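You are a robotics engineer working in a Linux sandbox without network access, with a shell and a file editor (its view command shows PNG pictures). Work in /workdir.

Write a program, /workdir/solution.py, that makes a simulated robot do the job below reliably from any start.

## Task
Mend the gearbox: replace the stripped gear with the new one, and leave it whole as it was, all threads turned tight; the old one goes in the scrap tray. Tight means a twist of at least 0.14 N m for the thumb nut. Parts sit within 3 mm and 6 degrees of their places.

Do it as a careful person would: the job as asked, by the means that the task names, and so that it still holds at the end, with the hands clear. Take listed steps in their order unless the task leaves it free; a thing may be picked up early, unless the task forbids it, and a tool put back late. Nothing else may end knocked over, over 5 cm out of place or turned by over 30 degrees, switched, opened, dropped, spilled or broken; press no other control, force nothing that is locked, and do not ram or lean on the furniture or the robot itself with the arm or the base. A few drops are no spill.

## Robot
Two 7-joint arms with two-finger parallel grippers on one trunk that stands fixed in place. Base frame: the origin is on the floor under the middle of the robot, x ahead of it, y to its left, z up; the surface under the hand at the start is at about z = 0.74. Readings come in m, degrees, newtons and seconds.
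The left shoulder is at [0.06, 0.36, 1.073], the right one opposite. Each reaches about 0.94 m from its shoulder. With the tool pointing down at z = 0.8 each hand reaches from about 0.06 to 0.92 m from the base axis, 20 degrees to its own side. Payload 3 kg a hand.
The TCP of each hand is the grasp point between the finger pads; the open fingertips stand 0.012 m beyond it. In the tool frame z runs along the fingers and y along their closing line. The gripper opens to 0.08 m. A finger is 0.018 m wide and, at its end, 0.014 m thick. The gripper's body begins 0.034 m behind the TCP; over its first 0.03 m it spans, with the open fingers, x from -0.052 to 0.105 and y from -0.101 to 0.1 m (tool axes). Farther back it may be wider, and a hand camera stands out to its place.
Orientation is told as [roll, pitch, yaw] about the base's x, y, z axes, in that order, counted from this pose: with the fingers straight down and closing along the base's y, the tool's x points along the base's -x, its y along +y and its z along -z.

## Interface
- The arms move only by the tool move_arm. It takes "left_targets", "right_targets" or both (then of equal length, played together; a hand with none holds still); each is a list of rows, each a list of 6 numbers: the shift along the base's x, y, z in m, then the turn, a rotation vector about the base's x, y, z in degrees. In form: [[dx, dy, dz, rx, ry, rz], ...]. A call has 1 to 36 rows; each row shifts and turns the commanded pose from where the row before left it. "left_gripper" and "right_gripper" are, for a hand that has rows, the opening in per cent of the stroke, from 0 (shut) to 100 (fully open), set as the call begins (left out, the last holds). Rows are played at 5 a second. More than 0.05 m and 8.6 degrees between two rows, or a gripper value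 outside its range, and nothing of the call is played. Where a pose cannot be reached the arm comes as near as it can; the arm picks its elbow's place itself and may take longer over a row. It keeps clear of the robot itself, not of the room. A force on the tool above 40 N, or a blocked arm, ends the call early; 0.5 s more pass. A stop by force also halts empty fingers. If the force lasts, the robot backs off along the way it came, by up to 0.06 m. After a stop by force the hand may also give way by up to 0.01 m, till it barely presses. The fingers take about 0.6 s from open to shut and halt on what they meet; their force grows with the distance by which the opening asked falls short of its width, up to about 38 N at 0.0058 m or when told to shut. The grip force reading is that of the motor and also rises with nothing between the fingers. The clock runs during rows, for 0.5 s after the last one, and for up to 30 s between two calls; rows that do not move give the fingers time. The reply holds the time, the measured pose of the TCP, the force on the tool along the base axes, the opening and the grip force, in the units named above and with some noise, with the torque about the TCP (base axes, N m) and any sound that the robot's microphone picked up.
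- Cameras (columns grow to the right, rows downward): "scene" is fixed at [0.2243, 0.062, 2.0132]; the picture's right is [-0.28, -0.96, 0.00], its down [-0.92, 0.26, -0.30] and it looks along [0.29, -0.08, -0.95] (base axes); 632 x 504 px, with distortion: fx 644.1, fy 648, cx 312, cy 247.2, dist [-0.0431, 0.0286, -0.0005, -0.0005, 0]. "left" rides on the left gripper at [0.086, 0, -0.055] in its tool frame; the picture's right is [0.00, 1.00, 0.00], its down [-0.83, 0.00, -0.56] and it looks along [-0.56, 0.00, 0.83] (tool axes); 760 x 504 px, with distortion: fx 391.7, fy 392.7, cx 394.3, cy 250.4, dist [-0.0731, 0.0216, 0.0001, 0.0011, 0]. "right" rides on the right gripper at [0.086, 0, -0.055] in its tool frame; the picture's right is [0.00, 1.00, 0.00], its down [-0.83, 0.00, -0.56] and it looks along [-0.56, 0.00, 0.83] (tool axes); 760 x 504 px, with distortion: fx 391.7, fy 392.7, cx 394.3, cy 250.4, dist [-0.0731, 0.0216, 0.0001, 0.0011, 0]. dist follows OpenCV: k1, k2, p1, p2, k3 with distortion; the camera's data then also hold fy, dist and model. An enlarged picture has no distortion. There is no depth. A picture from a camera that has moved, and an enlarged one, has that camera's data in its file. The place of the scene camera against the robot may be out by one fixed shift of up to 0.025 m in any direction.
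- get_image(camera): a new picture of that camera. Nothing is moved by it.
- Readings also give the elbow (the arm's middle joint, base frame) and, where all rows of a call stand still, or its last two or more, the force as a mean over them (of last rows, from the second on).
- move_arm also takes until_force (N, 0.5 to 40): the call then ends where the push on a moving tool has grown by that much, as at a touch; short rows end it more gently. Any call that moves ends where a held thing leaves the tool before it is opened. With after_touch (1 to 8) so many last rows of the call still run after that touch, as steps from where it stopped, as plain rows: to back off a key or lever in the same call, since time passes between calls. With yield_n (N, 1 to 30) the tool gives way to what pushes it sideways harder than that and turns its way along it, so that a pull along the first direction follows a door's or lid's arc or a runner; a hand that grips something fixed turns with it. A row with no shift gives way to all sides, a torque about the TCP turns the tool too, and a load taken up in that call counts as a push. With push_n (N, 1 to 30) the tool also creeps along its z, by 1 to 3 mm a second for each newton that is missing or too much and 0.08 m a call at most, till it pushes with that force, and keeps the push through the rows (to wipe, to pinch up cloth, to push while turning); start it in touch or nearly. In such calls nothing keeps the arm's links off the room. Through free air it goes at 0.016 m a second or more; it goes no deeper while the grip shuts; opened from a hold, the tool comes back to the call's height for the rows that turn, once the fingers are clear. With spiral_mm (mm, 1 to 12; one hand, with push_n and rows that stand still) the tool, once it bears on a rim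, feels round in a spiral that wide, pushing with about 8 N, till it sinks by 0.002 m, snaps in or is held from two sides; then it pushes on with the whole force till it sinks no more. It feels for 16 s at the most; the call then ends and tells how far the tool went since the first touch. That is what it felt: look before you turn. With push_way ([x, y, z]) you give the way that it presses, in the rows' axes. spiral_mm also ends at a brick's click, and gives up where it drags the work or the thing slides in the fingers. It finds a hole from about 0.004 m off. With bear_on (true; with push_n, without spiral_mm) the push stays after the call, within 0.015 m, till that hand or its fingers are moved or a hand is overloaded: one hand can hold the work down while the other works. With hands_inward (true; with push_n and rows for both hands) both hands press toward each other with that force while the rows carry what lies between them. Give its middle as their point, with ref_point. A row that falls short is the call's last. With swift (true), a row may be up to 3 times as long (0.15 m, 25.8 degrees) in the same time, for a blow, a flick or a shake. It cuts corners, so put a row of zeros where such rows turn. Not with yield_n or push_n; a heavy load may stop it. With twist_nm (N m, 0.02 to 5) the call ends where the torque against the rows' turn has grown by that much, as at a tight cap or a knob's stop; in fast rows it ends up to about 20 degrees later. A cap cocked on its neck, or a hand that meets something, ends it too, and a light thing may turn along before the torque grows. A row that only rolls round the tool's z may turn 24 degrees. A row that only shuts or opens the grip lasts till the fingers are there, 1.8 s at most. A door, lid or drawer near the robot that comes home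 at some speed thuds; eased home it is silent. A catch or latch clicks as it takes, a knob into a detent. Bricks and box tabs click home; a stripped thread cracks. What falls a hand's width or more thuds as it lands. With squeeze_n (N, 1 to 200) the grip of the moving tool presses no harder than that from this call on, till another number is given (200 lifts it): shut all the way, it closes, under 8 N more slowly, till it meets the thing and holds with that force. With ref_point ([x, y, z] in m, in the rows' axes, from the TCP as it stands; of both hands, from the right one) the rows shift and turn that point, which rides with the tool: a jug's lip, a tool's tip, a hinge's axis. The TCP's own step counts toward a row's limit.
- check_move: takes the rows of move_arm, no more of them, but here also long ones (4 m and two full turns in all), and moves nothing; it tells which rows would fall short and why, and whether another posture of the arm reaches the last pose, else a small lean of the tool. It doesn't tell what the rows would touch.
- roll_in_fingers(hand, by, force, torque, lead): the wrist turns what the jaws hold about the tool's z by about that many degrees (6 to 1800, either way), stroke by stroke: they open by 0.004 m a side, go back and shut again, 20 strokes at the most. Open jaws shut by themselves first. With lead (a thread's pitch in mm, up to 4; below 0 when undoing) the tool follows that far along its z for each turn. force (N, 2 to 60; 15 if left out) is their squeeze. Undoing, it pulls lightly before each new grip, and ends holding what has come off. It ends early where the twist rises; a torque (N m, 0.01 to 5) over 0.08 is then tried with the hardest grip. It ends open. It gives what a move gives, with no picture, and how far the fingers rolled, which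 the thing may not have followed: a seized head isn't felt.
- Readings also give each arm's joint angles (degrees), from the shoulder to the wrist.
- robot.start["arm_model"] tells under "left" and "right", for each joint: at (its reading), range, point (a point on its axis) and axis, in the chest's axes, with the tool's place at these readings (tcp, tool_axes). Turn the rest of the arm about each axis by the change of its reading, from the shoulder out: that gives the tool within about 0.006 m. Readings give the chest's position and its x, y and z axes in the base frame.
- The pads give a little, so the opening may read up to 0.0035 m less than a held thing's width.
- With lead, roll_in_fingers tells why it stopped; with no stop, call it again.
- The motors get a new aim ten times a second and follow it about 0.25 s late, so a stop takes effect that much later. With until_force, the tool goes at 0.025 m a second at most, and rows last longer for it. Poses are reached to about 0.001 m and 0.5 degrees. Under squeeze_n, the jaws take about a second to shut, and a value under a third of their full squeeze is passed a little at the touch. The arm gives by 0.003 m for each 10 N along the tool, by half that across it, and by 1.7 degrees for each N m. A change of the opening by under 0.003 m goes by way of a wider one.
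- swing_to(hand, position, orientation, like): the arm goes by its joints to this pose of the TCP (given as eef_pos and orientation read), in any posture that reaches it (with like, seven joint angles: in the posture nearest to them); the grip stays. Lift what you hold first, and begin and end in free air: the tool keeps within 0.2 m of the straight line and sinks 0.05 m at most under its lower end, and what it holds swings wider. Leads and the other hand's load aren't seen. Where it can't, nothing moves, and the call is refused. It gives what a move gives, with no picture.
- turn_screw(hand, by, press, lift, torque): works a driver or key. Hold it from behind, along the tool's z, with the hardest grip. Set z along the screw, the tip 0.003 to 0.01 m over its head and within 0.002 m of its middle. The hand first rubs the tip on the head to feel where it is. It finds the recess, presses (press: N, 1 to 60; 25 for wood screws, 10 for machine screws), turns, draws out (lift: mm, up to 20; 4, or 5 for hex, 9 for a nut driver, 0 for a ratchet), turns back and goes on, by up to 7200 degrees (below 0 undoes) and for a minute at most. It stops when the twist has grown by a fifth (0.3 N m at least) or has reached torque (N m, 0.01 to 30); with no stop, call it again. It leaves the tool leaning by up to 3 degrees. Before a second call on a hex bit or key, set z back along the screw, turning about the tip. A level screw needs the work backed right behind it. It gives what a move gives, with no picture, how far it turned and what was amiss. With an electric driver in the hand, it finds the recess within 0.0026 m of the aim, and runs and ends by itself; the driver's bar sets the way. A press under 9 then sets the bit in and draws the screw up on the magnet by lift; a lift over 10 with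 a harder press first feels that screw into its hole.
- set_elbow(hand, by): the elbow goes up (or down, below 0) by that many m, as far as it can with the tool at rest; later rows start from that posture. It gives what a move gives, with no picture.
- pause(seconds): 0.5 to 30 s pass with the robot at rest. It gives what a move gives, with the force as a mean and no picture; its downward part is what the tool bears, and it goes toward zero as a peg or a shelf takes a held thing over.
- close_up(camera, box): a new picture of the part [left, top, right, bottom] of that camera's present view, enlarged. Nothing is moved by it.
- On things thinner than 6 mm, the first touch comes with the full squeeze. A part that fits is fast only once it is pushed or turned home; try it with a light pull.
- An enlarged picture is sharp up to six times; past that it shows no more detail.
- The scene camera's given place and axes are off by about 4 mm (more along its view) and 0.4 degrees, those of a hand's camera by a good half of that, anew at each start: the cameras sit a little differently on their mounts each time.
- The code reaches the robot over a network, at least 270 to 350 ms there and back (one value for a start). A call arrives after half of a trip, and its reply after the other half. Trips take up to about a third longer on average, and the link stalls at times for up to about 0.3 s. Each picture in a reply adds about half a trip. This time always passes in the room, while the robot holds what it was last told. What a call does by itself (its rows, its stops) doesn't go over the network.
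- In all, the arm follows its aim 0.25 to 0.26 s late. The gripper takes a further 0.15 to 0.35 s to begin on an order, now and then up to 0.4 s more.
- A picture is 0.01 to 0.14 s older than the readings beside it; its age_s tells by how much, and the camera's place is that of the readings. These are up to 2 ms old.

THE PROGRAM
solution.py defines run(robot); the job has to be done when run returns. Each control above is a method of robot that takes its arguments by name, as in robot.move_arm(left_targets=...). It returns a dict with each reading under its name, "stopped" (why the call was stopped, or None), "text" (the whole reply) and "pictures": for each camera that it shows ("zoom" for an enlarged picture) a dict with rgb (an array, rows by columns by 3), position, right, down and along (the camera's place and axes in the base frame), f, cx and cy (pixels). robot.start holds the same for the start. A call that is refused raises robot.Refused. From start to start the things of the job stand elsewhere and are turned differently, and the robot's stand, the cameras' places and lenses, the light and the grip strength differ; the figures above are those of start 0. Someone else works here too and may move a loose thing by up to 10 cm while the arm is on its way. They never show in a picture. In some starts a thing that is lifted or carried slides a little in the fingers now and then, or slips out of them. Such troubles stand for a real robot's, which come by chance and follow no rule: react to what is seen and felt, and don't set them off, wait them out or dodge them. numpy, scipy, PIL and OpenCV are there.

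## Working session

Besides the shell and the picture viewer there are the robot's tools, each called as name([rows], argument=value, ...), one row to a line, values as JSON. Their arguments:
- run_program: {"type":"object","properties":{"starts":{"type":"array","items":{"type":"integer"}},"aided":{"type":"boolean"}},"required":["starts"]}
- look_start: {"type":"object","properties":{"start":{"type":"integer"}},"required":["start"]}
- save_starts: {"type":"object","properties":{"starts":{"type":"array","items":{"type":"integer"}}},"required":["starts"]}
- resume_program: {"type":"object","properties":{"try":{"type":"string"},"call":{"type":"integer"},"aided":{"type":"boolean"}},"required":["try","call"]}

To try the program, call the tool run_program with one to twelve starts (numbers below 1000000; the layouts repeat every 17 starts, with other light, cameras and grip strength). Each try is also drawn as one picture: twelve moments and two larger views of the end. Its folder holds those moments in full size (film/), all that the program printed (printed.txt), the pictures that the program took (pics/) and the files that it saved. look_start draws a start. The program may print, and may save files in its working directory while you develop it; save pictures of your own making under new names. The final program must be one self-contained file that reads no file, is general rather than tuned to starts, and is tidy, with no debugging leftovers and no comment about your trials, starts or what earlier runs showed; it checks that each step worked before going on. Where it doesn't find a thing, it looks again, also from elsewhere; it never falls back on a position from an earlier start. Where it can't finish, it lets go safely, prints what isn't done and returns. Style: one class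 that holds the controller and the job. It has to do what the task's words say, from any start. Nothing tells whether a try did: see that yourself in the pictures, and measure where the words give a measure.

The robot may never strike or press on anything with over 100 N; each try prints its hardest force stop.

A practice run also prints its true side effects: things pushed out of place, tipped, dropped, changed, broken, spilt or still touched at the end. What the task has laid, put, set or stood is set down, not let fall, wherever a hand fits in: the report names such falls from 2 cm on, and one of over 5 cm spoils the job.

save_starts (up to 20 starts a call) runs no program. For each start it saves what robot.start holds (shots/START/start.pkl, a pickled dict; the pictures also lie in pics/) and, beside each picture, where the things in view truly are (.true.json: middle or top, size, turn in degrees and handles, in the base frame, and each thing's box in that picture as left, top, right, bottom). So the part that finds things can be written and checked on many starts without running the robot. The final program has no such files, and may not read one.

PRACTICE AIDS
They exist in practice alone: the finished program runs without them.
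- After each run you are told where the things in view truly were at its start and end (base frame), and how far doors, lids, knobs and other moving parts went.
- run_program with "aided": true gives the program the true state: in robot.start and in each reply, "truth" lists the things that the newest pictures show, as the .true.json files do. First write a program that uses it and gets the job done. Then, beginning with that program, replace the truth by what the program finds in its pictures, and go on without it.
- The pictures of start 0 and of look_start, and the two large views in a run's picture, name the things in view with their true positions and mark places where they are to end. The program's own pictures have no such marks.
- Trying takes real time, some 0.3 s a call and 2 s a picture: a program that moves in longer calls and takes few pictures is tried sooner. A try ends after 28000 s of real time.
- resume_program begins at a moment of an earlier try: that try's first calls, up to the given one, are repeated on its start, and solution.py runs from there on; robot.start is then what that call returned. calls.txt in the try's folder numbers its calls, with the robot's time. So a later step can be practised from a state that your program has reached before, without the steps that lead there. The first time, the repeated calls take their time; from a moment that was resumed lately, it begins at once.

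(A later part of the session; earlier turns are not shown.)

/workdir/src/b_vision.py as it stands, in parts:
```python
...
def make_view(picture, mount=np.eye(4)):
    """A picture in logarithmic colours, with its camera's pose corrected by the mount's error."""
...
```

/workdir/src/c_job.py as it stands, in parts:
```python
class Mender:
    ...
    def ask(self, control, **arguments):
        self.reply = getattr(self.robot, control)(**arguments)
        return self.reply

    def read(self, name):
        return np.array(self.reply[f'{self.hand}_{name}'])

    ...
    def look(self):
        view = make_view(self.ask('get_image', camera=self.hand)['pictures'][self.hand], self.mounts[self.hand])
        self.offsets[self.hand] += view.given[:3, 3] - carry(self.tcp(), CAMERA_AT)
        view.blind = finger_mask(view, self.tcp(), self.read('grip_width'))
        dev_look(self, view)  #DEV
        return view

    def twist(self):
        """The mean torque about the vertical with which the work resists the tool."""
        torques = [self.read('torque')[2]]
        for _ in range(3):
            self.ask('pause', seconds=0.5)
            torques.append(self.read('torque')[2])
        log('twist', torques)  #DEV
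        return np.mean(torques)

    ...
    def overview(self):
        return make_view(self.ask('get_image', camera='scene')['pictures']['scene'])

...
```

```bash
        for count, view in enumerate(self.viewpoints(place, self.grip_yaw(part, near))):
            for reach in (0.008, 0.25 if count else 0.13):
                pose, merit = find_part(view, part.form, near, reach, self.open_table(part))
                log('locate', part.name, count, reach, merit, (pose - near)[:2, 3] * 1e3)  #DEV
                if merit > FOUND:
                    part.pose, part.place = pose, 'table'
                    return
        raise RuntimeError(f'the {part.name} is nowhere to be seen')

    def locate_tray(self):
        place = self.tray[:3, 3]
        for view in self.viewpoints(place, heading(self.box) + 90 + 90 * self.side):
            tray = find_tray(view, self.table)
            if tray is not None:
                log('tray', (tray - self.tray)[:2, 3] * 1e3)  #DEV
                self.tray = tray
                return
        raise RuntimeError('the scrap tray is nowhere to be seen')

    def seat_gap(self, part):
        """Look at the part's seat: how far above it the part stands, or None if it is not on its pin."""
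        seat = self.box @ part.seat
        view = self.look_at(seat[:3, 3], heading(self.box) + 90 + 90 * self.side)
        gap, merit = height_on_pin(view, part.form, seat, part.tip - part.seat[2, 3])
        log('seat_gap', part.name, gap * 1e3, merit)  #DEV
        return gap if merit > 0.3 else None

    # ------------------------------------------------------------ gripping and laying down

    def opening_for(self, part):
        return part.form.width + 14 * MM

    def grip_yaw(self, part, pose):
        yaws = heading(pose) + np.array([0.0, 180.0]) if part.form is BRIDGE else None
        return self.best_yaw(part, pose[:3, 3] + UP * part.form.grip, yaws)

    def over(self, part, pose, yaw):
        """The tool pose for gripping the part at this pose."""
        return tool_pose(pose[:3, 3] + UP * part.form.grip, yaw)

    def hover(self, part, goal):
        """Bring the open fingers just above the part, or its pin, and look."""
        top = max(goal[2, 3] - part.form.grip + part.form.height, self.table + part.tip * (part.place == 'seat'))
        self.travel(raised(goal, top + FINGERTIP + 10 * MM), self.opening_for(part))
        return self.look()

    def straddle(self, goal):
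        """Lower the open fingers round a part."""
        self.steady(raised(goal, self.tcp()[2, 3]), 1.2 * MM)
        if self.feel(goal[2, 3] + 1.5 * MM, 4, 5 * MM) and self.tcp()[2, 3] > goal[2, 3] + 3 * MM:
            raise RuntimeError('the fingers met something on their way down')
        self.steady(goal, 0.4 * MM)

    def shut(self, part, squeeze=30):
        self.move(np.zeros((1, 6)), 0.0, squeeze_n=squeeze)
        if abs(self.read('grip_width') - part.form.width) > 2.5 * MM:
            raise RuntimeError(f'the fingers did not close on the {part.name}')

    def take(self, part):
        """Shut the fingers on the part and note how it lies in them."""
        self.shut(part)
        self.grasp = np.linalg.inv(self.tcp()) @ part.pose
        self.grasp[1, 3] = 0.0
        if part.form is BRIDGE:
            self.grasp[:3, :3] = TOOL_DOWN @ turn('z', 180 * (self.grasp[0, 0] > 0))
        self.held = part
        dev_held(self, 'took')  #DEV

    def release(self, place):
        part, self.held = self.held, None
        part.pose, part.place = self.tcp() @ self.grasp, place
        self.move(np.zeros((1, 6)), self.opening_for(part))
        self.rise()

    def rise(self):
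        now = self.tcp()
        if now[2, 3] < self.table + TRAVEL_HEIGHT - 0.01:
            self.go(raised(now, self.table + TRAVEL_HEIGHT), step=0.025)

    def lay(self, goal, place):
        """Set the held part down with the tool at the goal."""
        part = self.held
        floor = goal[2, 3] - part.form.grip
        level = floor - (self.tcp() @ self.grasp - self.tcp())[2, 3]
        self.travel(raised(goal, level + 0.035))
        dev_held(self, 'lay')  #DEV
        self.feel(level + 8 * MM, 3, 5 * MM) or self.feel(level - 8 * MM, 2.5, 2 * MM)
        gap = self.tcp()[2, 3] - level
        log('lay', part.name, gap * 1e3)  #DEV
        if not self.reply['stopped'] or gap > 9 * MM:
            self.bare &= ~self.within(goal, 0.03)
            self.rise()
            raise RuntimeError(f'the {part.name} did not come to stand on the {place}')
        self.release(place)

    def pick_up(self, part):
        """Find a part on the table and lift it."""
        self.use(self.best_hand(part.pose[:3, 3])[0] if self.spare_reach(self.hand, part.pose[:3, 3]) < 0 else self.hand)
        self.locate(part)
        grip_at, seat_at = (pose[:3, 3] + UP * part.form.grip for pose in (part.pose, self.box @ part.seat))
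        hand, spare = self.best_hand(grip_at, seat_at)
        self.use(hand if spare > 0 else self.best_hand(grip_at)[0])
        yaw = self.grip_yaw(part, part.pose)
        view = self.hover(part, self.over(part, part.pose, yaw))
        pose, share = settle(view, part.form, raised(part.pose, self.table), 4 * MM)
        log('refine', part.name, share, (pose - part.pose)[:2, 3] * 1e3)  #DEV
        if share < 0.35:
            raise RuntimeError(f'the {part.name} is no longer under the hand')
        if part.form is HORN:
            dots, _ = horn_dots(view, pose)
            pose = frame(dots[:3, 3], turn('z', heading(pose) + wrap(heading(dots) - heading(pose), 360 / HORN_DOTS)))
        if part.form is BRIDGE:
            yaw += wrap(heading(pose) - yaw, 180)
        part.pose = pose
        self.straddle(self.over(part, pose, yaw))
        self.take(part)
        self.rise()

    # ------------------------------------------------------------ taking apart

    def take_off(self, part):
        """Grip a part on the gearbox and draw it off its pin."""
        seat = self.box @ part.seat
        self.use(self.best_hand(seat[:3, 3] + UP * part.form.grip)[0])
        part.pose = self.box @ part.seat
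        if part.form is HORN:
            part.pose = frame(part.pose[:3, 3], turn('z', self.horn_turn))
        goal = self.over(part, part.pose, heading(self.box) + 90 + 90 * self.side)
        self.hover(part, goal)
        self.straddle(goal)
        if part.form is NUT:
            self.unscrew(part, goal)
        else:
            self.take(part)
            clear = goal[2, 3] + part.tip - part.seat[2, 3] + 5 * MM
            for _ in range(4):
                if not self.feel(clear, 20 if part.form is HORN else 10, 4 * MM):
                    break
                self.steady(raised(goal, self.tcp()[2, 3]))
            else:
                raise RuntimeError(f'the {part.name} does not come off')
        self.rise()
        dev_held(self, 'off')  #DEV

    def wind(self, nut, goal, spin):
        """With open fingers, turn the wrist to this spin and centre the hand on the nut again."""
        self.move(np.zeros((1, 6)), nut.form.width + 12 * MM)
        self.move([[*(goal[:3, 3] + UP * MM - self.tcp()[:3, 3]), 0, 0, 0]])
        self.roll(spin - self.spin())
        self.steady(tool_pose(goal[:3, 3], heading(self.tcp())), 0.6 * MM)

    def unscrew(self, nut, goal):
        """Turn the nut stroke by stroke till a light pull lifts it."""
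        for stroke in range(20):
            self.wind(nut, goal, -SPIN_LIMIT)
            self.shut(nut, 38)
            self.roll(2 * SPIN_LIMIT, THREAD_PITCH)
            if (stroke + 1) * 2 * SPIN_LIMIT / 360 * THREAD_PITCH < THREAD_LENGTH:
                continue
            nut.pose = shifted(self.box @ nut.seat, UP * (THREAD_LENGTH + 0.5 * MM))
            self.take(nut)
            if not self.feel(goal[2, 3] + 8 * MM, 5, 1.5 * MM):
                return
            self.held = None
        raise RuntimeError(f'the {nut.name} does not come off')

    # ------------------------------------------------------------ putting together

    def aim(self, part):
        """The tool pose that puts the held part upright on its seat."""
        seat = self.box @ part.seat
        yaw = heading(self.box) + 90 + 90 * self.side
        offset = heading(self.tcp() @ self.grasp) - heading(self.tcp())
        if part.form is BRIDGE:
            yaw = heading(seat) - offset
        if part.form is NUT:
            yaw += SPIN_LIMIT - self.spin(seat[:3, 3], yaw)
        if part.form is HORN:
            yaws = self.horn_turn - offset + 360 / HORN_DOTS * np.array([0, 1, -1, 2, -2])
            yaw = yaws[np.argmax(np.abs(self.spin(seat[:3, 3], yaws)) < SPIN_LIMIT)]
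        return frame(seat[:3, 3], turn('z', yaw + offset)) @ np.linalg.inv(self.grasp)

    def thread_on(self, part, rest_at):
        """Lower the held part over its pin till it is rest_at above its seat; returns the tool pose for the seat."""
        entry = part.tip - part.seat[2, 3]
        self.travel(shifted(self.aim(part), UP * (entry + 12 * MM)))
        self.measure_grasp(self.look())
        goal = self.aim(part)
        self.steady(shifted(goal, UP * (entry + 3 * MM)))
        dev_held(self, 'aimed')  #DEV
        for attempt in range(5):
            self.feel(goal[2, 3] + rest_at - 2.5 * MM, 5)
            gap = self.tcp()[2, 3] - goal[2, 3]
            log('thread_on', part.name, attempt, gap * 1e3, (self.tcp() - goal)[:2, 3] * 1e3)  #DEV
            if gap < rest_at + 1.5 * MM:
                return goal
            if gap > entry - (5 if part.form is BRIDGE else 2.5) * MM or attempt % 2:
                self.move(np.zeros((3, 6)), push_n=8, spiral_mm=4, push_way=[0, 0, -1])
            else:
                swing = 1.0 if part.form is BRIDGE else 6.0
                self.move([[0, 0, 0, 0, 0, swing * way] for way in (1, 1, 1, -1, -1, -1, -1, -1, -1, 1, 1, 1)],
                          push_n=5, push_way=[0, 0, -1])
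        if gap > entry - 3 * MM:
            raise RuntimeError(f'the {part.name} does not go onto its pin')
        return goal

    def measure_grasp(self, view):
        dev_grasp(self, view)  #DEV

    def put_on(self, part):
        """Put the held part on its seat and make it fast."""
        if part.form is NUT:
            self.screw_down(part, self.thread_on(part, THREAD_LENGTH))
        else:
            goal = self.thread_on(part, 5 * MM if part.form is HORN else 0.0)
            if part.form is HORN:
                self.feel(goal[2, 3] - 6 * MM, 14, 1.5 * MM)
            self.release('seat')
        gap = self.seat_gap(part)

    def screw_down(self, nut, goal):
        """Run the nut down its stud and turn it tight."""
        self.move(np.zeros((2, 6)), push_n=3, push_way=[0, 0, -1])
        self.held, nut.place, nut.pose = None, 'seat', self.box @ nut.seat
        goal, firm = self.over(nut, nut.pose, 0.0), 0
        for stroke in range(40):
            if self.spin() < 25 - SPIN_LIMIT:
                self.wind(nut, goal, SPIN_LIMIT)
                self.shut(nut, 38)
            if not firm and not self.roll(-SPIN_LIMIT - self.spin(), THREAD_PITCH, twist_nm=0.15) and self.read('torque')[2] < 0.09:
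                continue
            twist = self.twist()
            firm = firm + 1 if twist > 0.08 else 0
            if twist > TIGHT_AIM or twist > TIGHT_ENOUGH and firm > 5:
                self.move(np.zeros((1, 6)), self.opening_for(nut))
                return self.rise()
            self.roll(-np.clip((TIGHT_AIM + 0.02 - twist) / 0.005, 5, 20))
        raise RuntimeError(f'the {nut.name} does not turn tight')

    # ------------------------------------------------------------ the job

    def step_toward(self, part, place):
        """One step that brings the part nearer to its place: 'table', 'tray' or 'seat'."""
        if self.held is not part:
            if place == 'tray':
                self.use(self.best_hand(part.pose[:3, 3])[0])
                self.locate_tray()
            self.take_off(part) if part.place == 'seat' else self.pick_up(part)
        if place == 'table':
            return self.lay(self.free_spot(part, [self.hand]), 'table')
        if place == 'tray':
            self.locate_tray()
            target = self.tray[:3, 3] + UP * (TRAY_FLOOR + part.form.grip)
            if self.spare_reach(self.hand, target) > 0:
                return self.lay(tool_pose(target, self.best_yaw(part, target)), 'tray')
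        else:
            goal = self.aim(part)
            if self.spare_reach(self.hand, goal[:3, 3]) > 0 and abs(self.spin(goal[:3, 3], heading(goal))) < SPIN_LIMIT + 5:
                return self.put_on(part)
        return self.lay(self.free_spot(part, HANDS), 'table')

    def make_safe(self):
        """After a trouble: open empty fingers a little and draw the hand up."""
        if not self.held:
            self.move(np.zeros((1, 6)), self.read('grip_width') + 10 * MM)
        self.rise()

    def bring(self, part, place):
        troubles = 0
        while part.place != place or self.held:
            try:
                log('==', part.name, part.place, '->', place)  #DEV
                self.step_toward(part, place)
            except RuntimeError as trouble:
                print(f'{trouble}; trying again')
                log('TROUBLE', trouble)  #DEV
                troubles += 1
                if troubles > 2:
                    raise
                self.make_safe()

    def mend(self):
        *others, old_gear, new_gear = self.parts
        steps = [(part, 'table') for part in others] + [(old_gear, 'tray')]
        steps += [(part, 'seat') for part in [new_gear] + others[::-1]]
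        try:
            self.survey()
            while steps:
                self.bring(*steps[0])
                steps.pop(0)
            print('The gearbox is mended.')
        except (RuntimeError, self.robot.Refused) as trouble:
            print(f'Stopped: {trouble}. Not done:', ', '.join(f'{part.name} to the {place}' for part, place in steps))
        self.rest()


def run(robot):
    robot = dev_wrap(robot)  #DEV
    Mender(robot).mend()
    dev_end(robot)  #DEV
E
python - <<'E'
s=open('/workdir/src/b_vision.py').read()
s=s.replace('''def bare_table(view):''','''def height_on_pin(view, form, seat, most):
    """How far above its seat, up to most, a part stands on its pin, and the merit of that fit."""
    shifts = np.arange(-2 * MM, most + MM, 0.5 * MM)[:, None] * UP
    guess = shifted(seat, shifts[match(view, form, seat, shifts, 0.5 * MM).argmax()])
    pose, _, share = fit(view, form, guess, shifted, [0.3 * MM, 0.3 * MM, 2 * MM], (), 1.2 * MM)
    colour = sample(likeness(view, form.colour), project(view, carry(pose, face(form)))).mean()
    return pose[2, 3] - seat[2, 3], share * colour


def bare_table(view):''')
open('/workdir/src/b_vision.py','w').write(s)
E
cat > dev/hooks.py <<'E'

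# ---------------------------------------------------------------- development hooks
import pickle, re, time, traceback
np.set_printoptions(precision=2, suppress=True, linewidth=200)
LOG = open('log.txt', 'w')
DEV = Record(n=0, truth={}, robot=None, ctx={}, m=None)


def log(*a):
    LOG.write(' '.join(f'{x:.2f}' if isinstance(x, (float, np.floating)) else str(x) for x in a) + '\n'); LOG.flush()


class Proxy:
    def __init__(s, robot):
        s.r, s.start, s.Refused = robot, robot.start, robot.Refused

    def __getattr__(s, name):
        def call(**k):
            DEV.n += 1
            try:
                r = getattr(s.r, name)(**k)
            except Exception as e:
                log(DEV.n, name, 'REFUSED', e); DEV.n -= 1; raise
            if 'truth' in r and r.get('pictures'):
                T = r['truth']; DEV.truth = T['things'] if isinstance(T, dict) else T
            DEV.last = r
            m = DEV.m
            if name in ('get_image',) or m is None or m.hand not in m.boxes: return r
            h = m.hand; I = np.linalg.inv(m.box)
            txt = [l for l in r['text'].split('\n') if not l.startswith(('left_', 'right_', 'chest', 'time_s', 'left joints', 'right joints', 'truth', 'stops so', 'stopped'))]
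            opt = ' '.join(f'{a.split("_")[-1 if "grip" in a else 0]}={b:.3g}' for a, b in k.items() if isinstance(b, (int, float)))
            log(f"  {DEV.n} {r['time_s']} {h[0]}{len(k.get(h + '_targets', []))} {opt}", np.round(carry(I, r[h + '_eef_pos'] + m.offsets[h]) * 1e3, 1), f"y{r[h + '_orientation'][2]} j{r[h + '_joint angles'][-1]:.0f}",
                f"F{np.round(I[:3, :3] @ r[h + '_contact_force']).astype(int)} T{r[h + '_torque'][2]} w{r[h + '_grip_width'] * 1e3:.1f}", str(r['stopped'] or '').replace('the force on the tool', 'F').replace('stopped in ', '')[:150], *txt)
            return r
        return call


def dev_wrap(robot):
    init = Mender.__init__
    def hooked(self, r):
        init(self, r); DEV.m = self
    Mender.__init__ = hooked
    return Proxy(robot)


def true_of(m, part, near):
    key = {'horn': 'round horn', 'right nut': 'thumb nut', 'left nut': 'thumb nut', 'bridge': 'red bridge', 'sleeve': 'spacer sleeve'}.get(part.name, part.name)
    c = [t for t in DEV.truth if t['name'] == key and 'centre' in t]
    return min(c, key=lambda t: np.linalg.norm(t['centre'] - near)) if c else None


def dev_look(m, view):
    import sys
    why = [f.name for f in traceback.extract_stack() if f.name in ('calibrate', 'locate', 'locate_tray', 'seat_gap', 'take_off', 'pick_up', 'thread_on', 'survey', 'dev_held', 'lay')]
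    P = DEV.last['pictures'][m.hand]
    cv2.imwrite(f'v{DEV.n:04d}.jpg', P['rgb'][:, :, ::-1], [cv2.IMWRITE_JPEG_QUALITY, 96, cv2.IMWRITE_JPEG_SAMPLING_FACTOR, cv2.IMWRITE_JPEG_SAMPLING_FACTOR_444])
    DEV.ctx[DEV.n] = dict(why=why[-1] if why else '', P={k: v for k, v in P.items() if k != 'rgb'}, mount=m.mounts[m.hand], hand=m.hand, tcp=m.tcp(), width=float(m.read('grip_width')),
                          box=m.boxes.get(m.hand), held=m.held and m.held.name, grasp=None if m.grasp is None else m.grasp.copy(), truth=DEV.truth,
                          parts={p.name: (p.place, p.pose) for p in m.parts}, offset=m.offsets[m.hand].copy(), part=getattr(DEV, 'part', None))
    pickle.dump(DEV.ctx, open('ctx.pkl', 'wb'))
    log(f'  {DEV.n} look', why[-1:], 'offset', m.offsets[m.hand] * 1e3)
    if m.held:
        p = m.tcp() @ m.grasp; c = carry(p, UP * m.held.form.height / 2); t = true_of(m, m.held, c)
        if t: log('    TRUE in hand', m.held.name, m.tcp()[:3, :3].T @ (t['centre'] - c + m.offsets[m.hand]) * 1e3, 'tilt', t['tilt'], 'yaw', round(wrap(t['yaw'] - heading(p))))


def dev_held(m, tag):
    if m.held and tag in DEV_LOOKS:
        keep = m.offsets[m.hand].copy(); log('  #', tag); m.look(); DEV.ctx[DEV.n]['tag'] = tag; m.offsets[m.hand] = keep


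def dev_grasp(m, view):
    pass


def dev_map(m, name):
    h = m.relief(None); im = np.dstack([m.bare * 90, np.clip(h * 2000, 0, 255), (h > 0) * 120]).astype(np.uint8)[::-1]
    cv2.imwrite(f'map_{name}.png', cv2.resize(im, None, fx=3, fy=3, interpolation=cv2.INTER_NEAREST))


def dev_end(robot):
    log('cpu', time.process_time())


DEV_LOOKS = ('took', 'lay')
_step = Mender.step_toward
def _named(self, part, place):
    DEV.part = part.name
    return _step(self, part, place)
Mender.step_toward = _named
E
cat > build.py <<'E'
import sys,glob,re
s=''.join(open(f).read() for f in sorted(glob.glob('/workdir/src/*.py')))
if 'final' in sys.argv: s=''.join(l for l in s.splitlines(True) if '#DEV' not in l)
else: s+=open('/workdir/dev/hooks.py').read()+''.join(open(f).read() for f in sys.argv[1:])
compile(s,'solution.py','exec'); open('/workdir/solution.py','w').write(s); print(len(s.splitlines()),'lines')
E
python build.py; python -m pyflakes solution.py 2>&1 | head
```

```text
1294 lines
python3.13: No module named pyflakes
```

run_program(starts=[0,2,9], aided=true)

```text
start 0: the program crashed; ended at 4 s after 3 calls; force stops 0; side effects: none; picture: runs/013_start0/film.png
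truly, at the start (base frame, m): new gear middle [0.725, -0.149, 0.749], turned 80.0 degrees; blue gear middle [0.675, -0.001, 0.792], turned -103.0 degrees; output gear middle [0.668, -0.033, 0.81], turned -103.0 degrees; red bridge middle [0.675, -0.001, 0.81], turned -103.0 degrees; thumb nut middle [0.695, 0.089, 0.822], turned -103.0 degrees; thumb nut middle [0.655, -0.091, 0.822], turned -103.0 degrees; round horn middle [0.668, -0.033, 0.826], turned -103.0 degrees; stripped gear middle [0.682, 0.031, 0.781], turned -103.0 degrees; scrap tray top [0.531, 0.032, 0.744], turned 157.0 degrees; lithium cell middle [0.555, -0.375, 0.778], turned -103.0 degrees; lithium cell middle [0.516, -0.366, 0.778], turned -103.0 degrees; lithium cell middle [0.477, -0.357, 0.778], turned -103.0 degrees; lithium cell middle [0.544, -0.421, 0.778], turned -103.0 degrees; silver thumb nut middle [0.66, -0.387, 0.746], turned -103.0 degrees; lithium cell middle [0.438, -0.348, 0.778], turned -103.0 degrees; lithium cell middle [0.466, -0.404, 0.778], turned -103.0 degrees
truly, at the end (base frame, m): new gear middle [0.725, -0.149, 0.749], turned 80.0 degrees; blue gear middle [0.675, -0.001, 0.792], turned -103.0 degrees; output gear middle [0.668, -0.033, 0.81], turned -103.0 degrees; red bridge middle [0.675, -0.001, 0.81], turned -103.0 degrees; thumb nut middle [0.695, 0.089, 0.822], turned -103.0 degrees; thumb nut middle [0.655, -0.091, 0.822], turned -103.0 degrees; round horn middle [0.668, -0.033, 0.826], turned -103.0 degrees; stripped gear middle [0.682, 0.031, 0.781], turned -103.0 degrees; scrap tray top [0.531, 0.032, 0.744], turned 157.0 degrees; lithium cell middle [0.466, -0.404, 0.778], turned -103.0 degrees; lithium cell middle [0.505, -0.413, 0.778], turned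 -103.0 degrees; lithium cell middle [0.427, -0.395, 0.778], turned -103.0 degrees; lithium cell middle [0.544, -0.421, 0.778], turned -103.0 degrees; lithium cell middle [0.477, -0.357, 0.778], turned -103.0 degrees; lithium cell middle [0.516, -0.366, 0.778], turned -103.0 degrees; lithium cell middle [0.438, -0.348, 0.778], turned -103.0 degrees
Traceback (most recent call last):
  File "solution.py", line 1203, in run
    Mender(robot).mend()
    ~~~~~~~~~~~~~~~~~~^^
  File "solution.py", line 1191, in mend
    self.survey()
    ~~~~~~~~~~~^^
  File "solution.py", line 769, in survey
    views += self.calibrate()
             ~~~~~~~~~~~~~~^^
  File "solution.py", line 741, in calibrate
    views = [self.look_from(0.22 * side, -0.19, 0.31, 0)]
             ~~~~~~~~~~~~~~^^^^^^^^^^^^^^^^^^^^^^^^^^^^^
  File "solution.py", line 736, in look_from
    return self.look()
           ~~~~~~~~~^^
  File "solution.py", line 580, in look
    self.offsets[self.hand] += view.given[:3, 3] - carry(self.tcp(), CAMERA_AT)
                                                         ~~~~~~~~^^
  File "solution.py", line 575, in tcp
    axes = Rotation.from_euler('xyz', self.read('orientation'), degrees=True).as_matrix() @ TOOL_DOWN
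                                      ~~~~~~~~~^^^^^^^^^^^^^^^
  File "solution.py", line 558, in read
    return np.array(self.reply[f'{self.hand}_{name}'])
                    ~~~~~~~~~~^^^^^^^^^^^^^^^^^^^^^^^
KeyError: 'left_orientation'

start 2: the program crashed; ended at 4 s after 3 calls; force stops 0; side effects: none; picture: runs/013_start2/film.png
truly, at the start (base frame, m): new gear middle [0.821, -0.139, 0.749], turned -24.0 degrees; blue gear middle [0.725, -0.051, 0.792], turned -103.0 degrees; output gear middle [0.718, -0.083, 0.81], turned -103.0 degrees; red bridge middle [0.725, -0.051, 0.81], turned -103.0 degrees; thumb nut middle [0.745, 0.039, 0.822], turned -103.0 degrees; thumb nut middle [0.705, -0.14, 0.822], turned -103.0 degrees; round horn middle [0.718, -0.083, 0.826], turned -103.0 degrees; stripped gear middle [0.732, -0.018, 0.781], turned -103.0 degrees; scrap tray top [0.579, -0.094, 0.744], turned 115.0 degrees; lithium cell middle [0.566, -0.416, 0.778], turned -103.0 degrees; lithium cell middle [0.527, -0.407, 0.778], turned -103.0 degrees; lithium cell middle [0.605, -0.424, 0.778], turned -103.0 degrees; lithium cell middle [0.488, -0.398, 0.778], turned -103.0 degrees; lithium cell middle [0.555, -0.462, 0.778], turned -103.0 degrees; lithium cell middle [0.516, -0.454, 0.778], turned -103.0 degrees; lithium cell middle [0.594, -0.471, 0.778], turned -103.0 degrees
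truly, at the end (base frame, m): new gear middle [0.821, -0.139, 0.749], turned -24.0 degrees; blue gear middle [0.725, -0.051, 0.792], turned -103.0 degrees; output gear middle [0.718, -0.083, 0.81], turned -103.0 degrees; red bridge middle [0.725, -0.051, 0.81], turned -103.0 degrees; thumb nut middle [0.745, 0.039, 0.822], turned -103.0 degrees; thumb nut middle [0.705, -0.14, 0.822], turned -103.0 degrees; round horn middle [0.718, -0.083, 0.826], turned -103.0 degrees; stripped gear middle [0.732, -0.018, 0.781], turned -103.0 degrees; scrap tray top [0.579, -0.094, 0.744], turned 115.0 degrees; lithium cell middle [0.477, -0.445, 0.778], turned -103.0 degrees; lithium cell middle [0.488, -0.398, 0.778], turned -103.0 degrees; lithium cell middle [0.516, -0.454, 0.778], turned -103.0 degrees; lithium cell middle [0.527, -0.407, 0.778], turned -103.0 degrees; lithium cell middle [0.555, -0.462, 0.778], turned -103.0 degrees; lithium cell middle [0.566, -0.416, 0.778], turned -103.0 degrees; lithium cell middle [0.594, -0.471, 0.778], turned -103.0 degrees
Traceback (most recent call last):
  File "solution.py", line 1203, in run
    Mender(robot).mend()
    ~~~~~~~~~~~~~~~~~~^^
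  File "solution.py", line 1191, in mend
    self.survey()
    ~~~~~~~~~~~^^
  File "solution.py", line 769, in survey
    views += self.calibrate()
             ~~~~~~~~~~~~~~^^
  File "solution.py", line 741, in calibrate
    views = [self.look_from(0.22 * side, -0.19, 0.31, 0)]
             ~~~~~~~~~~~~~~^^^^^^^^^^^^^^^^^^^^^^^^^^^^^
  File "solution.py", line 736, in look_from
    return self.look()
           ~~~~~~~~~^^
  File "solution.py", line 580, in look
    self.offsets[self.hand] += view.given[:3, 3] - carry(self.tcp(), CAMERA_AT)
                                                         ~~~~~~~~^^
  File "solution.py", line 575, in tcp
    axes = Rotation.from_euler('xyz', self.read('orientation'), degrees=True).as_matrix() @ TOOL_DOWN
                                      ~~~~~~~~~^^^^^^^^^^^^^^^
  File "solution.py", line 558, in read
    return np.array(self.reply[f'{self.hand}_{name}'])
                    ~~~~~~~~~~^^^^^^^^^^^^^^^^^^^^^^^
KeyError: 'left_orientation'

start 9: the program crashed; ended at 4 s after 3 calls; force stops 0; side effects: none; picture: runs/013_start9/film.png
truly, at the start (base frame, m): new gear middle [0.675, -0.131, 0.749], turned 21.0 degrees; blue gear middle [0.775, -0.001, 0.792], turned -103.0 degrees; output gear middle [0.768, -0.033, 0.81], turned -103.0 degrees; red bridge middle [0.775, -0.001, 0.81], turned -103.0 degrees; thumb nut middle [0.795, 0.089, 0.822], turned -103.0 degrees; thumb nut middle [0.755, -0.09, 0.822], turned -103.0 degrees; round horn middle [0.768, -0.033, 0.826], turned -103.0 degrees; stripped gear middle [0.782, 0.032, 0.781], turned -103.0 degrees; scrap tray top [0.812, 0.187, 0.744], turned -118.0 degrees; lithium cell middle [0.616, -0.366, 0.778], turned -103.0 degrees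; lithium cell middle [0.577, -0.357, 0.778], turned -103.0 degrees; lithium cell middle [0.655, -0.374, 0.778], turned -103.0 degrees; lithium cell middle [0.538, -0.348, 0.778], turned -103.0 degrees; lithium cell middle [0.605, -0.412, 0.778], turned -103.0 degrees; lithium cell middle [0.566, -0.404, 0.778], turned -103.0 degrees; lithium cell middle [0.644, -0.421, 0.778], turned -103.0 degrees
truly, at the end (base frame, m): new gear middle [0.675, -0.131, 0.749], turned 21.0 degrees; spacer sleeve middle [0.782, 0.032, 0.796], turned -103.0 degrees; blue gear middle [0.775, -0.001, 0.792], turned -103.0 degrees; output gear middle [0.768, -0.033, 0.81], turned -103.0 degrees; red bridge middle [0.775, -0.001, 0.81], turned -103.0 degrees; thumb nut middle [0.795, 0.089, 0.822], turned -103.0 degrees; thumb nut middle [0.755, -0.09, 0.822], turned -103.0 degrees; round horn middle [0.768, -0.033, 0.826], turned -103.0 degrees; stripped gear middle [0.782, 0.032, 0.781], turned -103.0 degrees; scrap tray top [0.812, 0.187, 0.744], turned -118.0 degrees; lithium cell middle [0.527, -0.395, 0.778], turned -103.0 degrees; lithium cell middle [0.566, -0.404, 0.778], turned -103.0 degrees; lithium cell middle [0.538, -0.348, 0.778], turned -103.0 degrees; lithium cell middle [0.577, -0.357, 0.778], turned -103.0 degrees; lithium cell middle [0.605, -0.412, 0.778], turned -103.0 degrees; lithium cell middle [0.616, -0.366, 0.778], turned -103.0 degrees
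Traceback (most recent call last):
  File "solution.py", line 1203, in run
    Mender(robot).mend()
    ~~~~~~~~~~~~~~~~~~^^
  File "solution.py", line 1191, in mend
    self.survey()
    ~~~~~~~~~~~^^
  File "solution.py", line 769, in survey
    views += self.calibrate()
             ~~~~~~~~~~~~~~^^
  File "solution.py", line 741, in calibrate
    views = [self.look_from(0.22 * side, -0.19, 0.31, 0)]
             ~~~~~~~~~~~~~~^^^^^^^^^^^^^^^^^^^^^^^^^^^^^
  File "solution.py", line 736, in look_from
    return self.look()
           ~~~~~~~~~^^
  File "solution.py", line 580, in look
    self.offsets[self.hand] += view.given[:3, 3] - carry(self.tcp(), CAMERA_AT)
                                                         ~~~~~~~~^^
  File "solution.py", line 575, in tcp
    axes = Rotation.from_euler('xyz', self.read('orientation'), degrees=True).as_matrix() @ TOOL_DOWN
                                      ~~~~~~~~~^^^^^^^^^^^^^^^
  File "solution.py", line 558, in read
    return np.array(self.reply[f'{self.hand}_{name}'])
                    ~~~~~~~~~~^^^^^^^^^^^^^^^^^^^^^^^
KeyError: 'left_orientation'
```

```bash
cd /workdir; python - <<'E'
s=open('/workdir/src/c_job.py').read()
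s=s.replace('''        self.reply = getattr(self.robot, control)(**arguments)
        return self.reply
''','''        self.reply = getattr(self.robot, control)(**arguments)
''')
s=s.replace('''        view = make_view(self.ask('get_image', camera=self.hand)['pictures'][self.hand], self.mounts[self.hand])
''','''        self.ask('pause', seconds=0.5)
        view = make_view(self.robot.get_image(camera=self.hand)['pictures'][self.hand], self.mounts[self.hand])
''')
s=s.replace("self.ask('get_image', camera='scene')","self.robot.get_image(camera='scene')")
open('/workdir/src/c_job.py','w').write(s)
E
python build.py; wc -l src/*
```

```text
1294 lines
  129 src/a_head.py
  402 src/b_vision.py
  673 src/c_job.py
 1204 total
```

run_program(starts=[9], aided=true)

```text
start 9: the program ran to its end; ended at 1580 s after 1033 calls; force stops 0; side effects: none; picture: runs/014_start9/film.png
truly, at the start (base frame, m): new gear middle [0.675, -0.131, 0.749], turned 21.0 degrees; blue gear middle [0.775, -0.001, 0.792], turned -103.0 degrees; output gear middle [0.768, -0.033, 0.81], turned -103.0 degrees; red bridge middle [0.775, -0.001, 0.81], turned -103.0 degrees; thumb nut middle [0.795, 0.089, 0.822], turned -103.0 degrees; thumb nut middle [0.755, -0.09, 0.822], turned -103.0 degrees; round horn middle [0.768, -0.033, 0.826], turned -103.0 degrees; stripped gear middle [0.782, 0.032, 0.781], turned -103.0 degrees; scrap tray top [0.812, 0.187, 0.744], turned -118.0 degrees; lithium cell middle [0.616, -0.366, 0.778], turned -103.0 degrees; lithium cell middle [0.577, -0.357, 0.778], turned -103.0 degrees; lithium cell middle [0.655, -0.374, 0.778], turned -103.0 degrees; lithium cell middle [0.538, -0.348, 0.778], turned -103.0 degrees;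 lithium cell middle [0.605, -0.412, 0.778], turned -103.0 degrees; lithium cell middle [0.566, -0.404, 0.778], turned -103.0 degrees; lithium cell middle [0.644, -0.421, 0.778], turned -103.0 degrees
truly, at the end (base frame, m): new gear middle [0.782, 0.032, 0.781], turned 31.0 degrees; spacer sleeve middle [0.782, 0.032, 0.796], turned -91.0 degrees; blue gear middle [0.775, -0.001, 0.792], turned -94.0 degrees; output gear middle [0.768, -0.033, 0.81], turned -112.0 degrees; red bridge middle [0.775, 0.0, 0.81], turned -102.0 degrees; thumb nut middle [0.795, 0.089, 0.822], turned -33.0 degrees; thumb nut middle [0.755, -0.09, 0.822], turned 1.0 degrees; round horn middle [0.768, -0.033, 0.826], turned -102.0 degrees; stripped gear middle [0.813, 0.185, 0.753], turned -63.0 degrees; scrap tray top [0.812, 0.187, 0.744], turned -118.0 degrees; lithium cell middle [0.527, -0.395, 0.778], turned -103.0 degrees; lithium cell middle [0.566, -0.404, 0.778], turned -103.0 degrees; lithium cell middle [0.538, -0.348, 0.778], turned -103.0 degrees; lithium cell middle [0.577, -0.357, 0.778], turned -103.0 degrees; lithium cell middle [0.605, -0.412, 0.778], turned -103.0 degrees; lithium cell middle [0.616, -0.366, 0.778], turned -103.0 degrees
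the left nut does not turn tight; trying again
the right nut does not turn tight; trying again
The gearbox is mended.
```

```bash
cd /workdir; L=runs/014_start9/log.txt; grep -v '^  [0-9]\|^steady\|^twist\|^  #' $L | cut -c1-200 | head -150
```

```text
calibrated left [ 0.77 -0.47 -0.17] [774.87  -0.84 738.69] -102.70 [0.15 0.17 0.12 0.05 0.11 0.13 0.09 0.14 0.05 0.13 0.24 0.06 0.23]
calibrated right [ 4.08 -0.38  6.49] [775.16  -0.67 739.9 ] -102.44 [0.49 0.15 0.39 0.26 0.16 0.22 0.3  0.45 0.35 0.62]
== horn seat -> table
    TRUE in hand horn [-0.04 -0.01 -0.05] tilt 0 yaw -91
spot horn [  40. -100.   14.] -12.44 0.15
    TRUE in hand horn [-0.46  0.07  0.65] tilt 0 yaw -90
lay horn 0.00
== right nut seat -> table
    TRUE in hand right nut [-0.55 -0.1  -0.21] tilt 0 yaw 152
spot right nut [180.   20.   14.5] 77.56 0.11
    TRUE in hand right nut [-0.51 -0.14 -0.2 ] tilt 0 yaw 153
lay right nut 2.50
== left nut seat -> table
    TRUE in hand left nut [-0.31  0.28  0.54] tilt 0 yaw 148
spot left nut [-99.83 -90.2   15.71] -42.70 0.11
    TRUE in hand left nut [ 0.18 -0.23  0.44] tilt 0 yaw 147
lay left nut 1.99
== bridge seat -> table
    TRUE in hand bridge [0.04 0.23 0.59] tilt 0 yaw 0
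spot bridge [-100. -160.   14.] 77.56 0.20
    TRUE in hand bridge [-0.57 -0.25  0.99] tilt 0 yaw 0
lay bridge -0.30
== output gear seat -> table
    TRUE in hand output gear [-0.12 -0.46  0.6 ] tilt 0 yaw -1
spot output gear [ 110. -150.   23.] 77.56 0.17
    TRUE in hand output gear [-0.3  -0.53  0.3 ] tilt 0 yaw 0
lay output gear -0.00
== blue gear seat -> table
    TRUE in hand blue gear [-0.98 -0.15 -0.  ] tilt 0 yaw -3
spot blue gear [230.  -40.   21.5] 77.56 0.24
    TRUE in hand blue gear [-0.94 -0.13  0.2 ] tilt 0 yaw -3
lay blue gear 0.10
== sleeve seat -> table
    TRUE in hand sleeve [ 0.3   0.   -0.71] tilt 0 yaw 0
spot sleeve [-29.83 -89.89  15.21] -12.70 0.12
    TRUE in hand sleeve [ 0.6   0.06 -0.61] tilt 0 yaw 0
lay sleeve -1.21
== stripped gear seat -> tray
tray [-2.53 -4.56]
    TRUE in hand stripped gear [-0.01  0.02  0.14] tilt 0 yaw 0
    TRUE in hand stripped gear [-0.29 -0.21 -0.56] tilt 0 yaw 0
tray [0.3  0.68]
    TRUE in hand stripped gear [-1.01  0.61  0.34] tilt 0 yaw 0
lay stripped gear -0.20
== new gear table -> seat
locate new gear 0 0.01 0.54 [ 0.21 -3.2 ]
refine new gear 0.61 [0.26 0.83]
    TRUE in hand new gear [-1.39 -0.08  0.04] tilt 0 yaw 123
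    TRUE in hand new gear [-0.72  0.21  0.44] tilt 0 yaw 124
thread_on new gear 0 -0.55 [0.34 0.68]
seat_gap new gear -0.32 0.38
== sleeve table -> seat
locate sleeve 0 0.01 0.82 [-0.2  -0.22]
refine sleeve 0.74 [-0.25  0.37]
    TRUE in hand sleeve [-0.53 -0.1  -0.71] tilt 0 yaw 2
    TRUE in hand sleeve [-0.22  0.24  0.19] tilt 0 yaw 2
thread_on sleeve 0 0.15 [-0.16  0.33]
seat_gap sleeve -0.21 0.59
== blue gear table -> seat
locate blue gear 0 0.01 0.59 [-0.02  0.85]
refine blue gear 0.66 [-0.16 -0.62]
    TRUE in hand blue gear [-0.9   0.52  0.14] tilt 0 yaw -3
    TRUE in hand blue gear [-0.6  -0.04  0.75] tilt 0 yaw -2
thread_on blue gear 0 8.35 [ 0.38 -0.37]
thread_on blue gear 1 0.05 [ 0.58 -0.67]
seat_gap blue gear 0.17 0.58
== output gear table -> seat
locate output gear 0 0.01 0.48 [-0.32  0.25]
refine output gear 0.48 [-0.   -0.38]
    TRUE in hand output gear [-0.42  0.44  0.8 ] tilt 0 yaw 0
    TRUE in hand output gear [-0.17  0.63  1.  ] tilt 0 yaw 0
thread_on output gear 0 -0.05 [ 0.13 -0.29]
seat_gap output gear 0.18 0.46
== bridge table -> seat
locate bridge 0 0.01 0.90 [0.32 0.72]
refine bridge 0.74 [-0.67 -0.59]
    TRUE in hand bridge [-0.65  0.46  0.84] tilt 0 yaw 0
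    TRUE in hand bridge [-1.38 -0.51  1.45] tilt 1 yaw 0
thread_on bridge 0 0.15 [ 0.56 -0.26]
seat_gap bridge 0.24 0.56
== left nut table -> seat
locate left nut 0 0.01 0.89 [-1.5   0.15]
refine left nut 0.90 [-0.17  0.16]
    TRUE in hand left nut [-1.33  0.34 -0.01] tilt 1 yaw 147
    TRUE in hand left nut [-0.59 -0.09  0.49] tilt 1 yaw 147
thread_on left nut 0 4.70 [ 0.08 -0.52]
TROUBLE the left nut does not turn tight
== right nut table -> seat
locate right nut 0 0.01 0.93 [-0.3   0.52]
refine right nut 0.80 [-0.37 -0.23]
    TRUE in hand right nut [-0.31 -0.13  0.1 ] tilt 1 yaw 152
    TRUE in hand right nut [ 0.18 -0.15 -0.5 ] tilt 1 yaw 151
thread_on right nut 0 4.70 [-0.14 -0.19]
TROUBLE the right nut does not turn tight
== horn table -> seat
locate horn 0 0.01 0.82 [ 0.61 -0.01]
refine horn 0.60 [-0.77 -0.18]
    TRUE in hand horn [ 0.41  0.25 -0.  ] tilt 0 yaw -90
    TRUE in hand horn [ 0.12 -0.51 -0.3 ] tilt 0 yaw -90
thread_on horn 0 2.20 [ 0.65 -0.45]
seat_gap horn -0.03 0.52
cpu 18.57
```

```bash
cd /workdir; L=runs/014_start9/log.txt; awk '/== left nut table/{f=1} f&&/thread_on/{g=1} g{print}' $L | grep -v pause | head -75 | cut -c1-170
```

```text
  516 look ['thread_on'] offset [ 0.03 -0.25 -1.6 ]
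    TRUE in hand left nut [-0.59 -0.09  0.49] tilt 1 yaw 147
  517 829.2 l1  [-90.8   0.7 100.8] y81.0 j99 F[ 0  0 -1] T0.03 w21.3 
  518 830.3 l1  [-92.2  -0.3 102.3] y81.0 j98 F[0 0 0] T0.01 w21.3 
  519 831.4 l1  [-92.1  -0.3 102.3] y81.0 j98 F[ 1  1 -1] T0.03 w21.3 
  520 832.4 l1  [-92.4  -0.1 100.2] y81.0 j98 F[-1 -1  0] T0.03 w21.3 
steady [ 0.08  0.48 -1.6 ] 3
  521 834.0 l3 until=5 [-91.5   0.2  95. ] y81.0 j98 F[0 0 0] T0.01 w21.2 row 3 (left hand): F changed by as much as was asked; the commanded pose now lies on the row's l
thread_on left nut 0 4.70 [ 0.08 -0.52]
  522 835.3 l2 push=3 [-91.5   0.2  95. ] y80.9 j98 F[2 0 4] T-0.02 w21.2 
  523 838.7 l13 twist=0.15 [-91.8   0.4  94.4] y153.5 j-174 F[4 2 2] T-0.02 w21.2 
  524 840.5 l1 gripper=40.8 [-91.8   0.4  94.3] y153.4 j-174 F[0 0 0] T0.02 w32.2 
  525 841.6 l1  [-92.5  -0.1  89.7] y153.4 j-174 F[-1  0  1] T0.01 w32.2 
  526 844.8 l12  [-91.8   0.1  90.5] y66.9 j84 F[0 0 0] T0.0 w32.2 
steady [ 0.06 -0.17  0.01] 0
  527 846.2 l1 squeeze=38 gripper=0 [-91.6  -0.3  89.1] y66.4 j84 F[-1 -2 -1] T-0.02 w20.5 
  528 849.5 l12 twist=0.15 [-92.1   0.   88.6] y153.5 j-174 F[3 7 0] T0.01 w20.6 
  529 851.3 l1 gripper=40.8 [-92.2   0.1  88.7] y153.4 j-175 F[0 1 0] T-0.01 w32.2 
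  530 852.4 l1  [-91.9  -0.7  92. ] y153.9 j-174 F[0 0 0] T0.01 w32.2 
  531 855.6 l12  [-92.1  -0.6  91.7] y67.3 j84 F[ 0 -1  0] T-0.03 w32.2 
  532 856.7 l1  [-91.3  -0.   91. ] y66.8 j84 F[0 0 1] T0.0 w32.2 
  533 857.7 l1  [-92.4  -0.3  90.3] y67.3 j84 F[0 0 0] T0.0 w32.2 
steady [-0.14  0.53 -0.19] 2
  534 859.2 l1 squeeze=38 gripper=0 [-92.3  -0.   89.5] y67.3 j84 F[2 3 0] T-0.04 w21.0 
  535 862.5 l12 twist=0.15 [-92.1  -0.1  88.8] y153.7 j-175 F[2 3 0] T0.0 w21.0 
  536 863.9 l1 gripper=40.8 [-92.7  -0.6  88.8] y154.0 j-175 F[ 1  0 -1] T-0.04 w33.0 
  537 865.0 l1  [-92.    0.7  91.7] y154.0 j-175 F[0 0 0] T0.0 w33.0 
  538 868.4 l12  [-91.1   1.2  92.2] y68.5 j85 F[1 0 0] T-0.03 w33.0 
  539 869.4 l1  [-92.6  -0.3  90.1] y67.9 j84 F[0 1 0] T0.01 w33.0 
  540 870.4 l1  [-92.2  -1.1  90.9] y68.4 j84 F[ 0  0 -1] T-0.02 w33.0 
  541 871.5 l1  [-91.7   0.6  90.8] y68.9 j86 F[0 0 0] T0.0 w33.0 
  542 872.5 l1  [-91.6   0.4  90.3] y68.4 j85 F[0 0 1] T-0.05 w33.0 
steady [ 0.36 -0.37 -0.19] 3
  543 874.0 l1 squeeze=38 gripper=0 [-91.5   0.2  90.6] y68.4 j85 F[ 1 -2  1] T0.0 w21.0 
  544 877.3 l12 twist=0.15 [-91.9   0.4  89.5] y154.2 j-175 F[-2 -1  3] T0.03 w20.8 
  545 878.7 l1 gripper=40.8 [-91.8   0.1  88.6] y154.3 j-174 F[1 0 0] T0.02 w33.2 
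  546 879.7 l1  [-91.7   0.1  91.2] y154.3 j-174 F[0 0 0] T-0.03 w33.2 
  547 883.1 l12  [-92.   -0.2  90.4] y68.3 j85 F[ 0 -1 -1] T-0.03 w33.2 
steady [-0.14  0.13 -0.09] 0
  548 884.5 l1 squeeze=38 gripper=0 [-91.9  -0.   91. ] y68.0 j85 F[ 0 -1  0] T-0.01 w20.8 
  549 887.8 l12 twist=0.15 [-92.1   0.   90.5] y154.0 j-174 F[-1  1  0] T0.0 w20.7 
  550 889.2 l1 gripper=40.8 [-92.   -0.1  90.5] y154.2 j-174 F[ 0  0 -1] T-0.03 w32.6 
  551 890.2 l1  [-91.9   0.1  91.5] y154.2 j-174 F[0 0 0] T0.0 w32.6 
  552 893.6 l12  [-91.4  -0.2  92. ] y67.8 j84 F[ 0  0 -1] T0.0 w32.6 
  553 894.6 l1  [-92.3   0.2  89.4] y67.5 j84 F[0 0 1] T0.02 w32.6 
  554 895.6 l1  [-91.9  -0.9  90.8] y67.5 j84 F[0 1 0] T-0.02 w32.6 
  555 896.7 l1  [-92.3   0.5  90.9] y68.0 j84 F[-1  0 -1] T-0.03 w32.6 
  556 897.7 l1  [-91.3   0.5  91.1] y68.0 j84 F[0 1 0] T0.02 w32.6 
steady [ 0.36 -0.67  0.61] 3
  557 899.1 l1 squeeze=38 gripper=0 [-91.4  -0.   90.8] y68.0 j84 F[-1 -4  1] T-0.02 w21.1 
  558 902.4 l12 twist=0.15 [-92.    0.4  90. ] y154.0 j-175 F[-2 -4  2] T-0.04 w21.1 
  559 904.2 l1 gripper=40.8 [-92.    0.4  90. ] y153.9 j-175 F[ 1 -1 -1] T-0.01 w32.9 
  560 905.3 l1  [-91.7  -0.2  90.2] y154.4 j-174 F[ 0 -1  0] T0.04 w32.9 
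  561 908.5 l12  [-92.7  -0.2  90.4] y68.1 j84 F[0 0 0] T-0.01 w32.9 
  562 909.6 l1  [-91.2   0.3  91.2] y67.6 j84 F[ 0  1 -1] T-0.02 w32.9 
  563 910.6 l1  [-91.7  -0.3  90.5] y68.1 j84 F[0 0 1] T-0.01 w32.9 
steady [-0.34 -0.17  0.01] 2
  564 912.1 l1 squeeze=38 gripper=0 [-91.6   0.   90.6] y68.0 j84 F[0 3 1] T-0.01 w20.6 
  565 915.3 l12 twist=0.15 [-91.9   0.2  89.9] y154.6 j-174 F[0 4 1] T-0.03 w20.2 
  566 917.7 l1 gripper=40.8 [-91.9   0.2  89.9] y154.6 j-174 F[0 1 0] T-0.01 w32.1 
  567 918.8 l1  [-91.6  -0.7  89.7] y154.5 j-174 F[-1 -1  0] T0.04 w32.1 
  568 922.0 l12  [-91.8  -1.1  90.1] y68.9 j85 F[0 0 0] T0.0 w32.1 
  569 923.1 l1  [-91.6   0.4  90.7] y68.3 j84 F[ 0 -1  1] T-0.01 w32.1 
  570 924.1 l1  [-92.8   0.4  90.4] y68.9 j85 F[ 0 -1  0] T0.02 w32.1 
  571 925.2 l1  [-91.4  -0.2  90.2] y68.8 j85 F[1 1 0] T0.03 w32.1 
  572 926.2 l1  [-91.3  -0.1  90.7] y68.8 j85 F[0 0 1] T-0.03 w32.1 
steady [-0.24 -0.57  0.21] 3
  573 927.7 l1 squeeze=38 gripper=0 [-91.4  -0.   90.4] y68.8 j85 F[0 1 0] T0.02 w20.9 
  574 931.1 l12 twist=0.15 [-92.1   0.6  90.2] y169.3 j-160 F[0 1 0] T0.14 w20.2 row 12 (left hand): the torque grew by the amount asked; the commanded pose is now the me
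  575 932.5 l0 seconds=0.5 [-92.1   0.6  90.2] y169.1 j-160 F[ 1 -1  1] T0.04 w20.2 
  576 933.8 l0 seconds=0.5 [-92.1   0.6  90.2] y169.1 j-160 F[0 0 0] T0.14 w20.2 
  577 935.2 l0 seconds=0.5 [-92.1   0.6  90.2] y169.1 j-160 F[2 1 1] T0.05 w20.2 
twist [np.float64(0.14), np.float64(0.04), np.float64(0.14), np.float64(0.05)]
  578 936.2 l1  [-91.8   0.8  90.2] y149.3 j-179 F[0 0 0] T0.2 w20.5 
  579 937.7 l1 gripper=40.8 [-91.8   0.8  90.3] y148.7 j-180 F[0 2 0] T0.04 w32.3 
```

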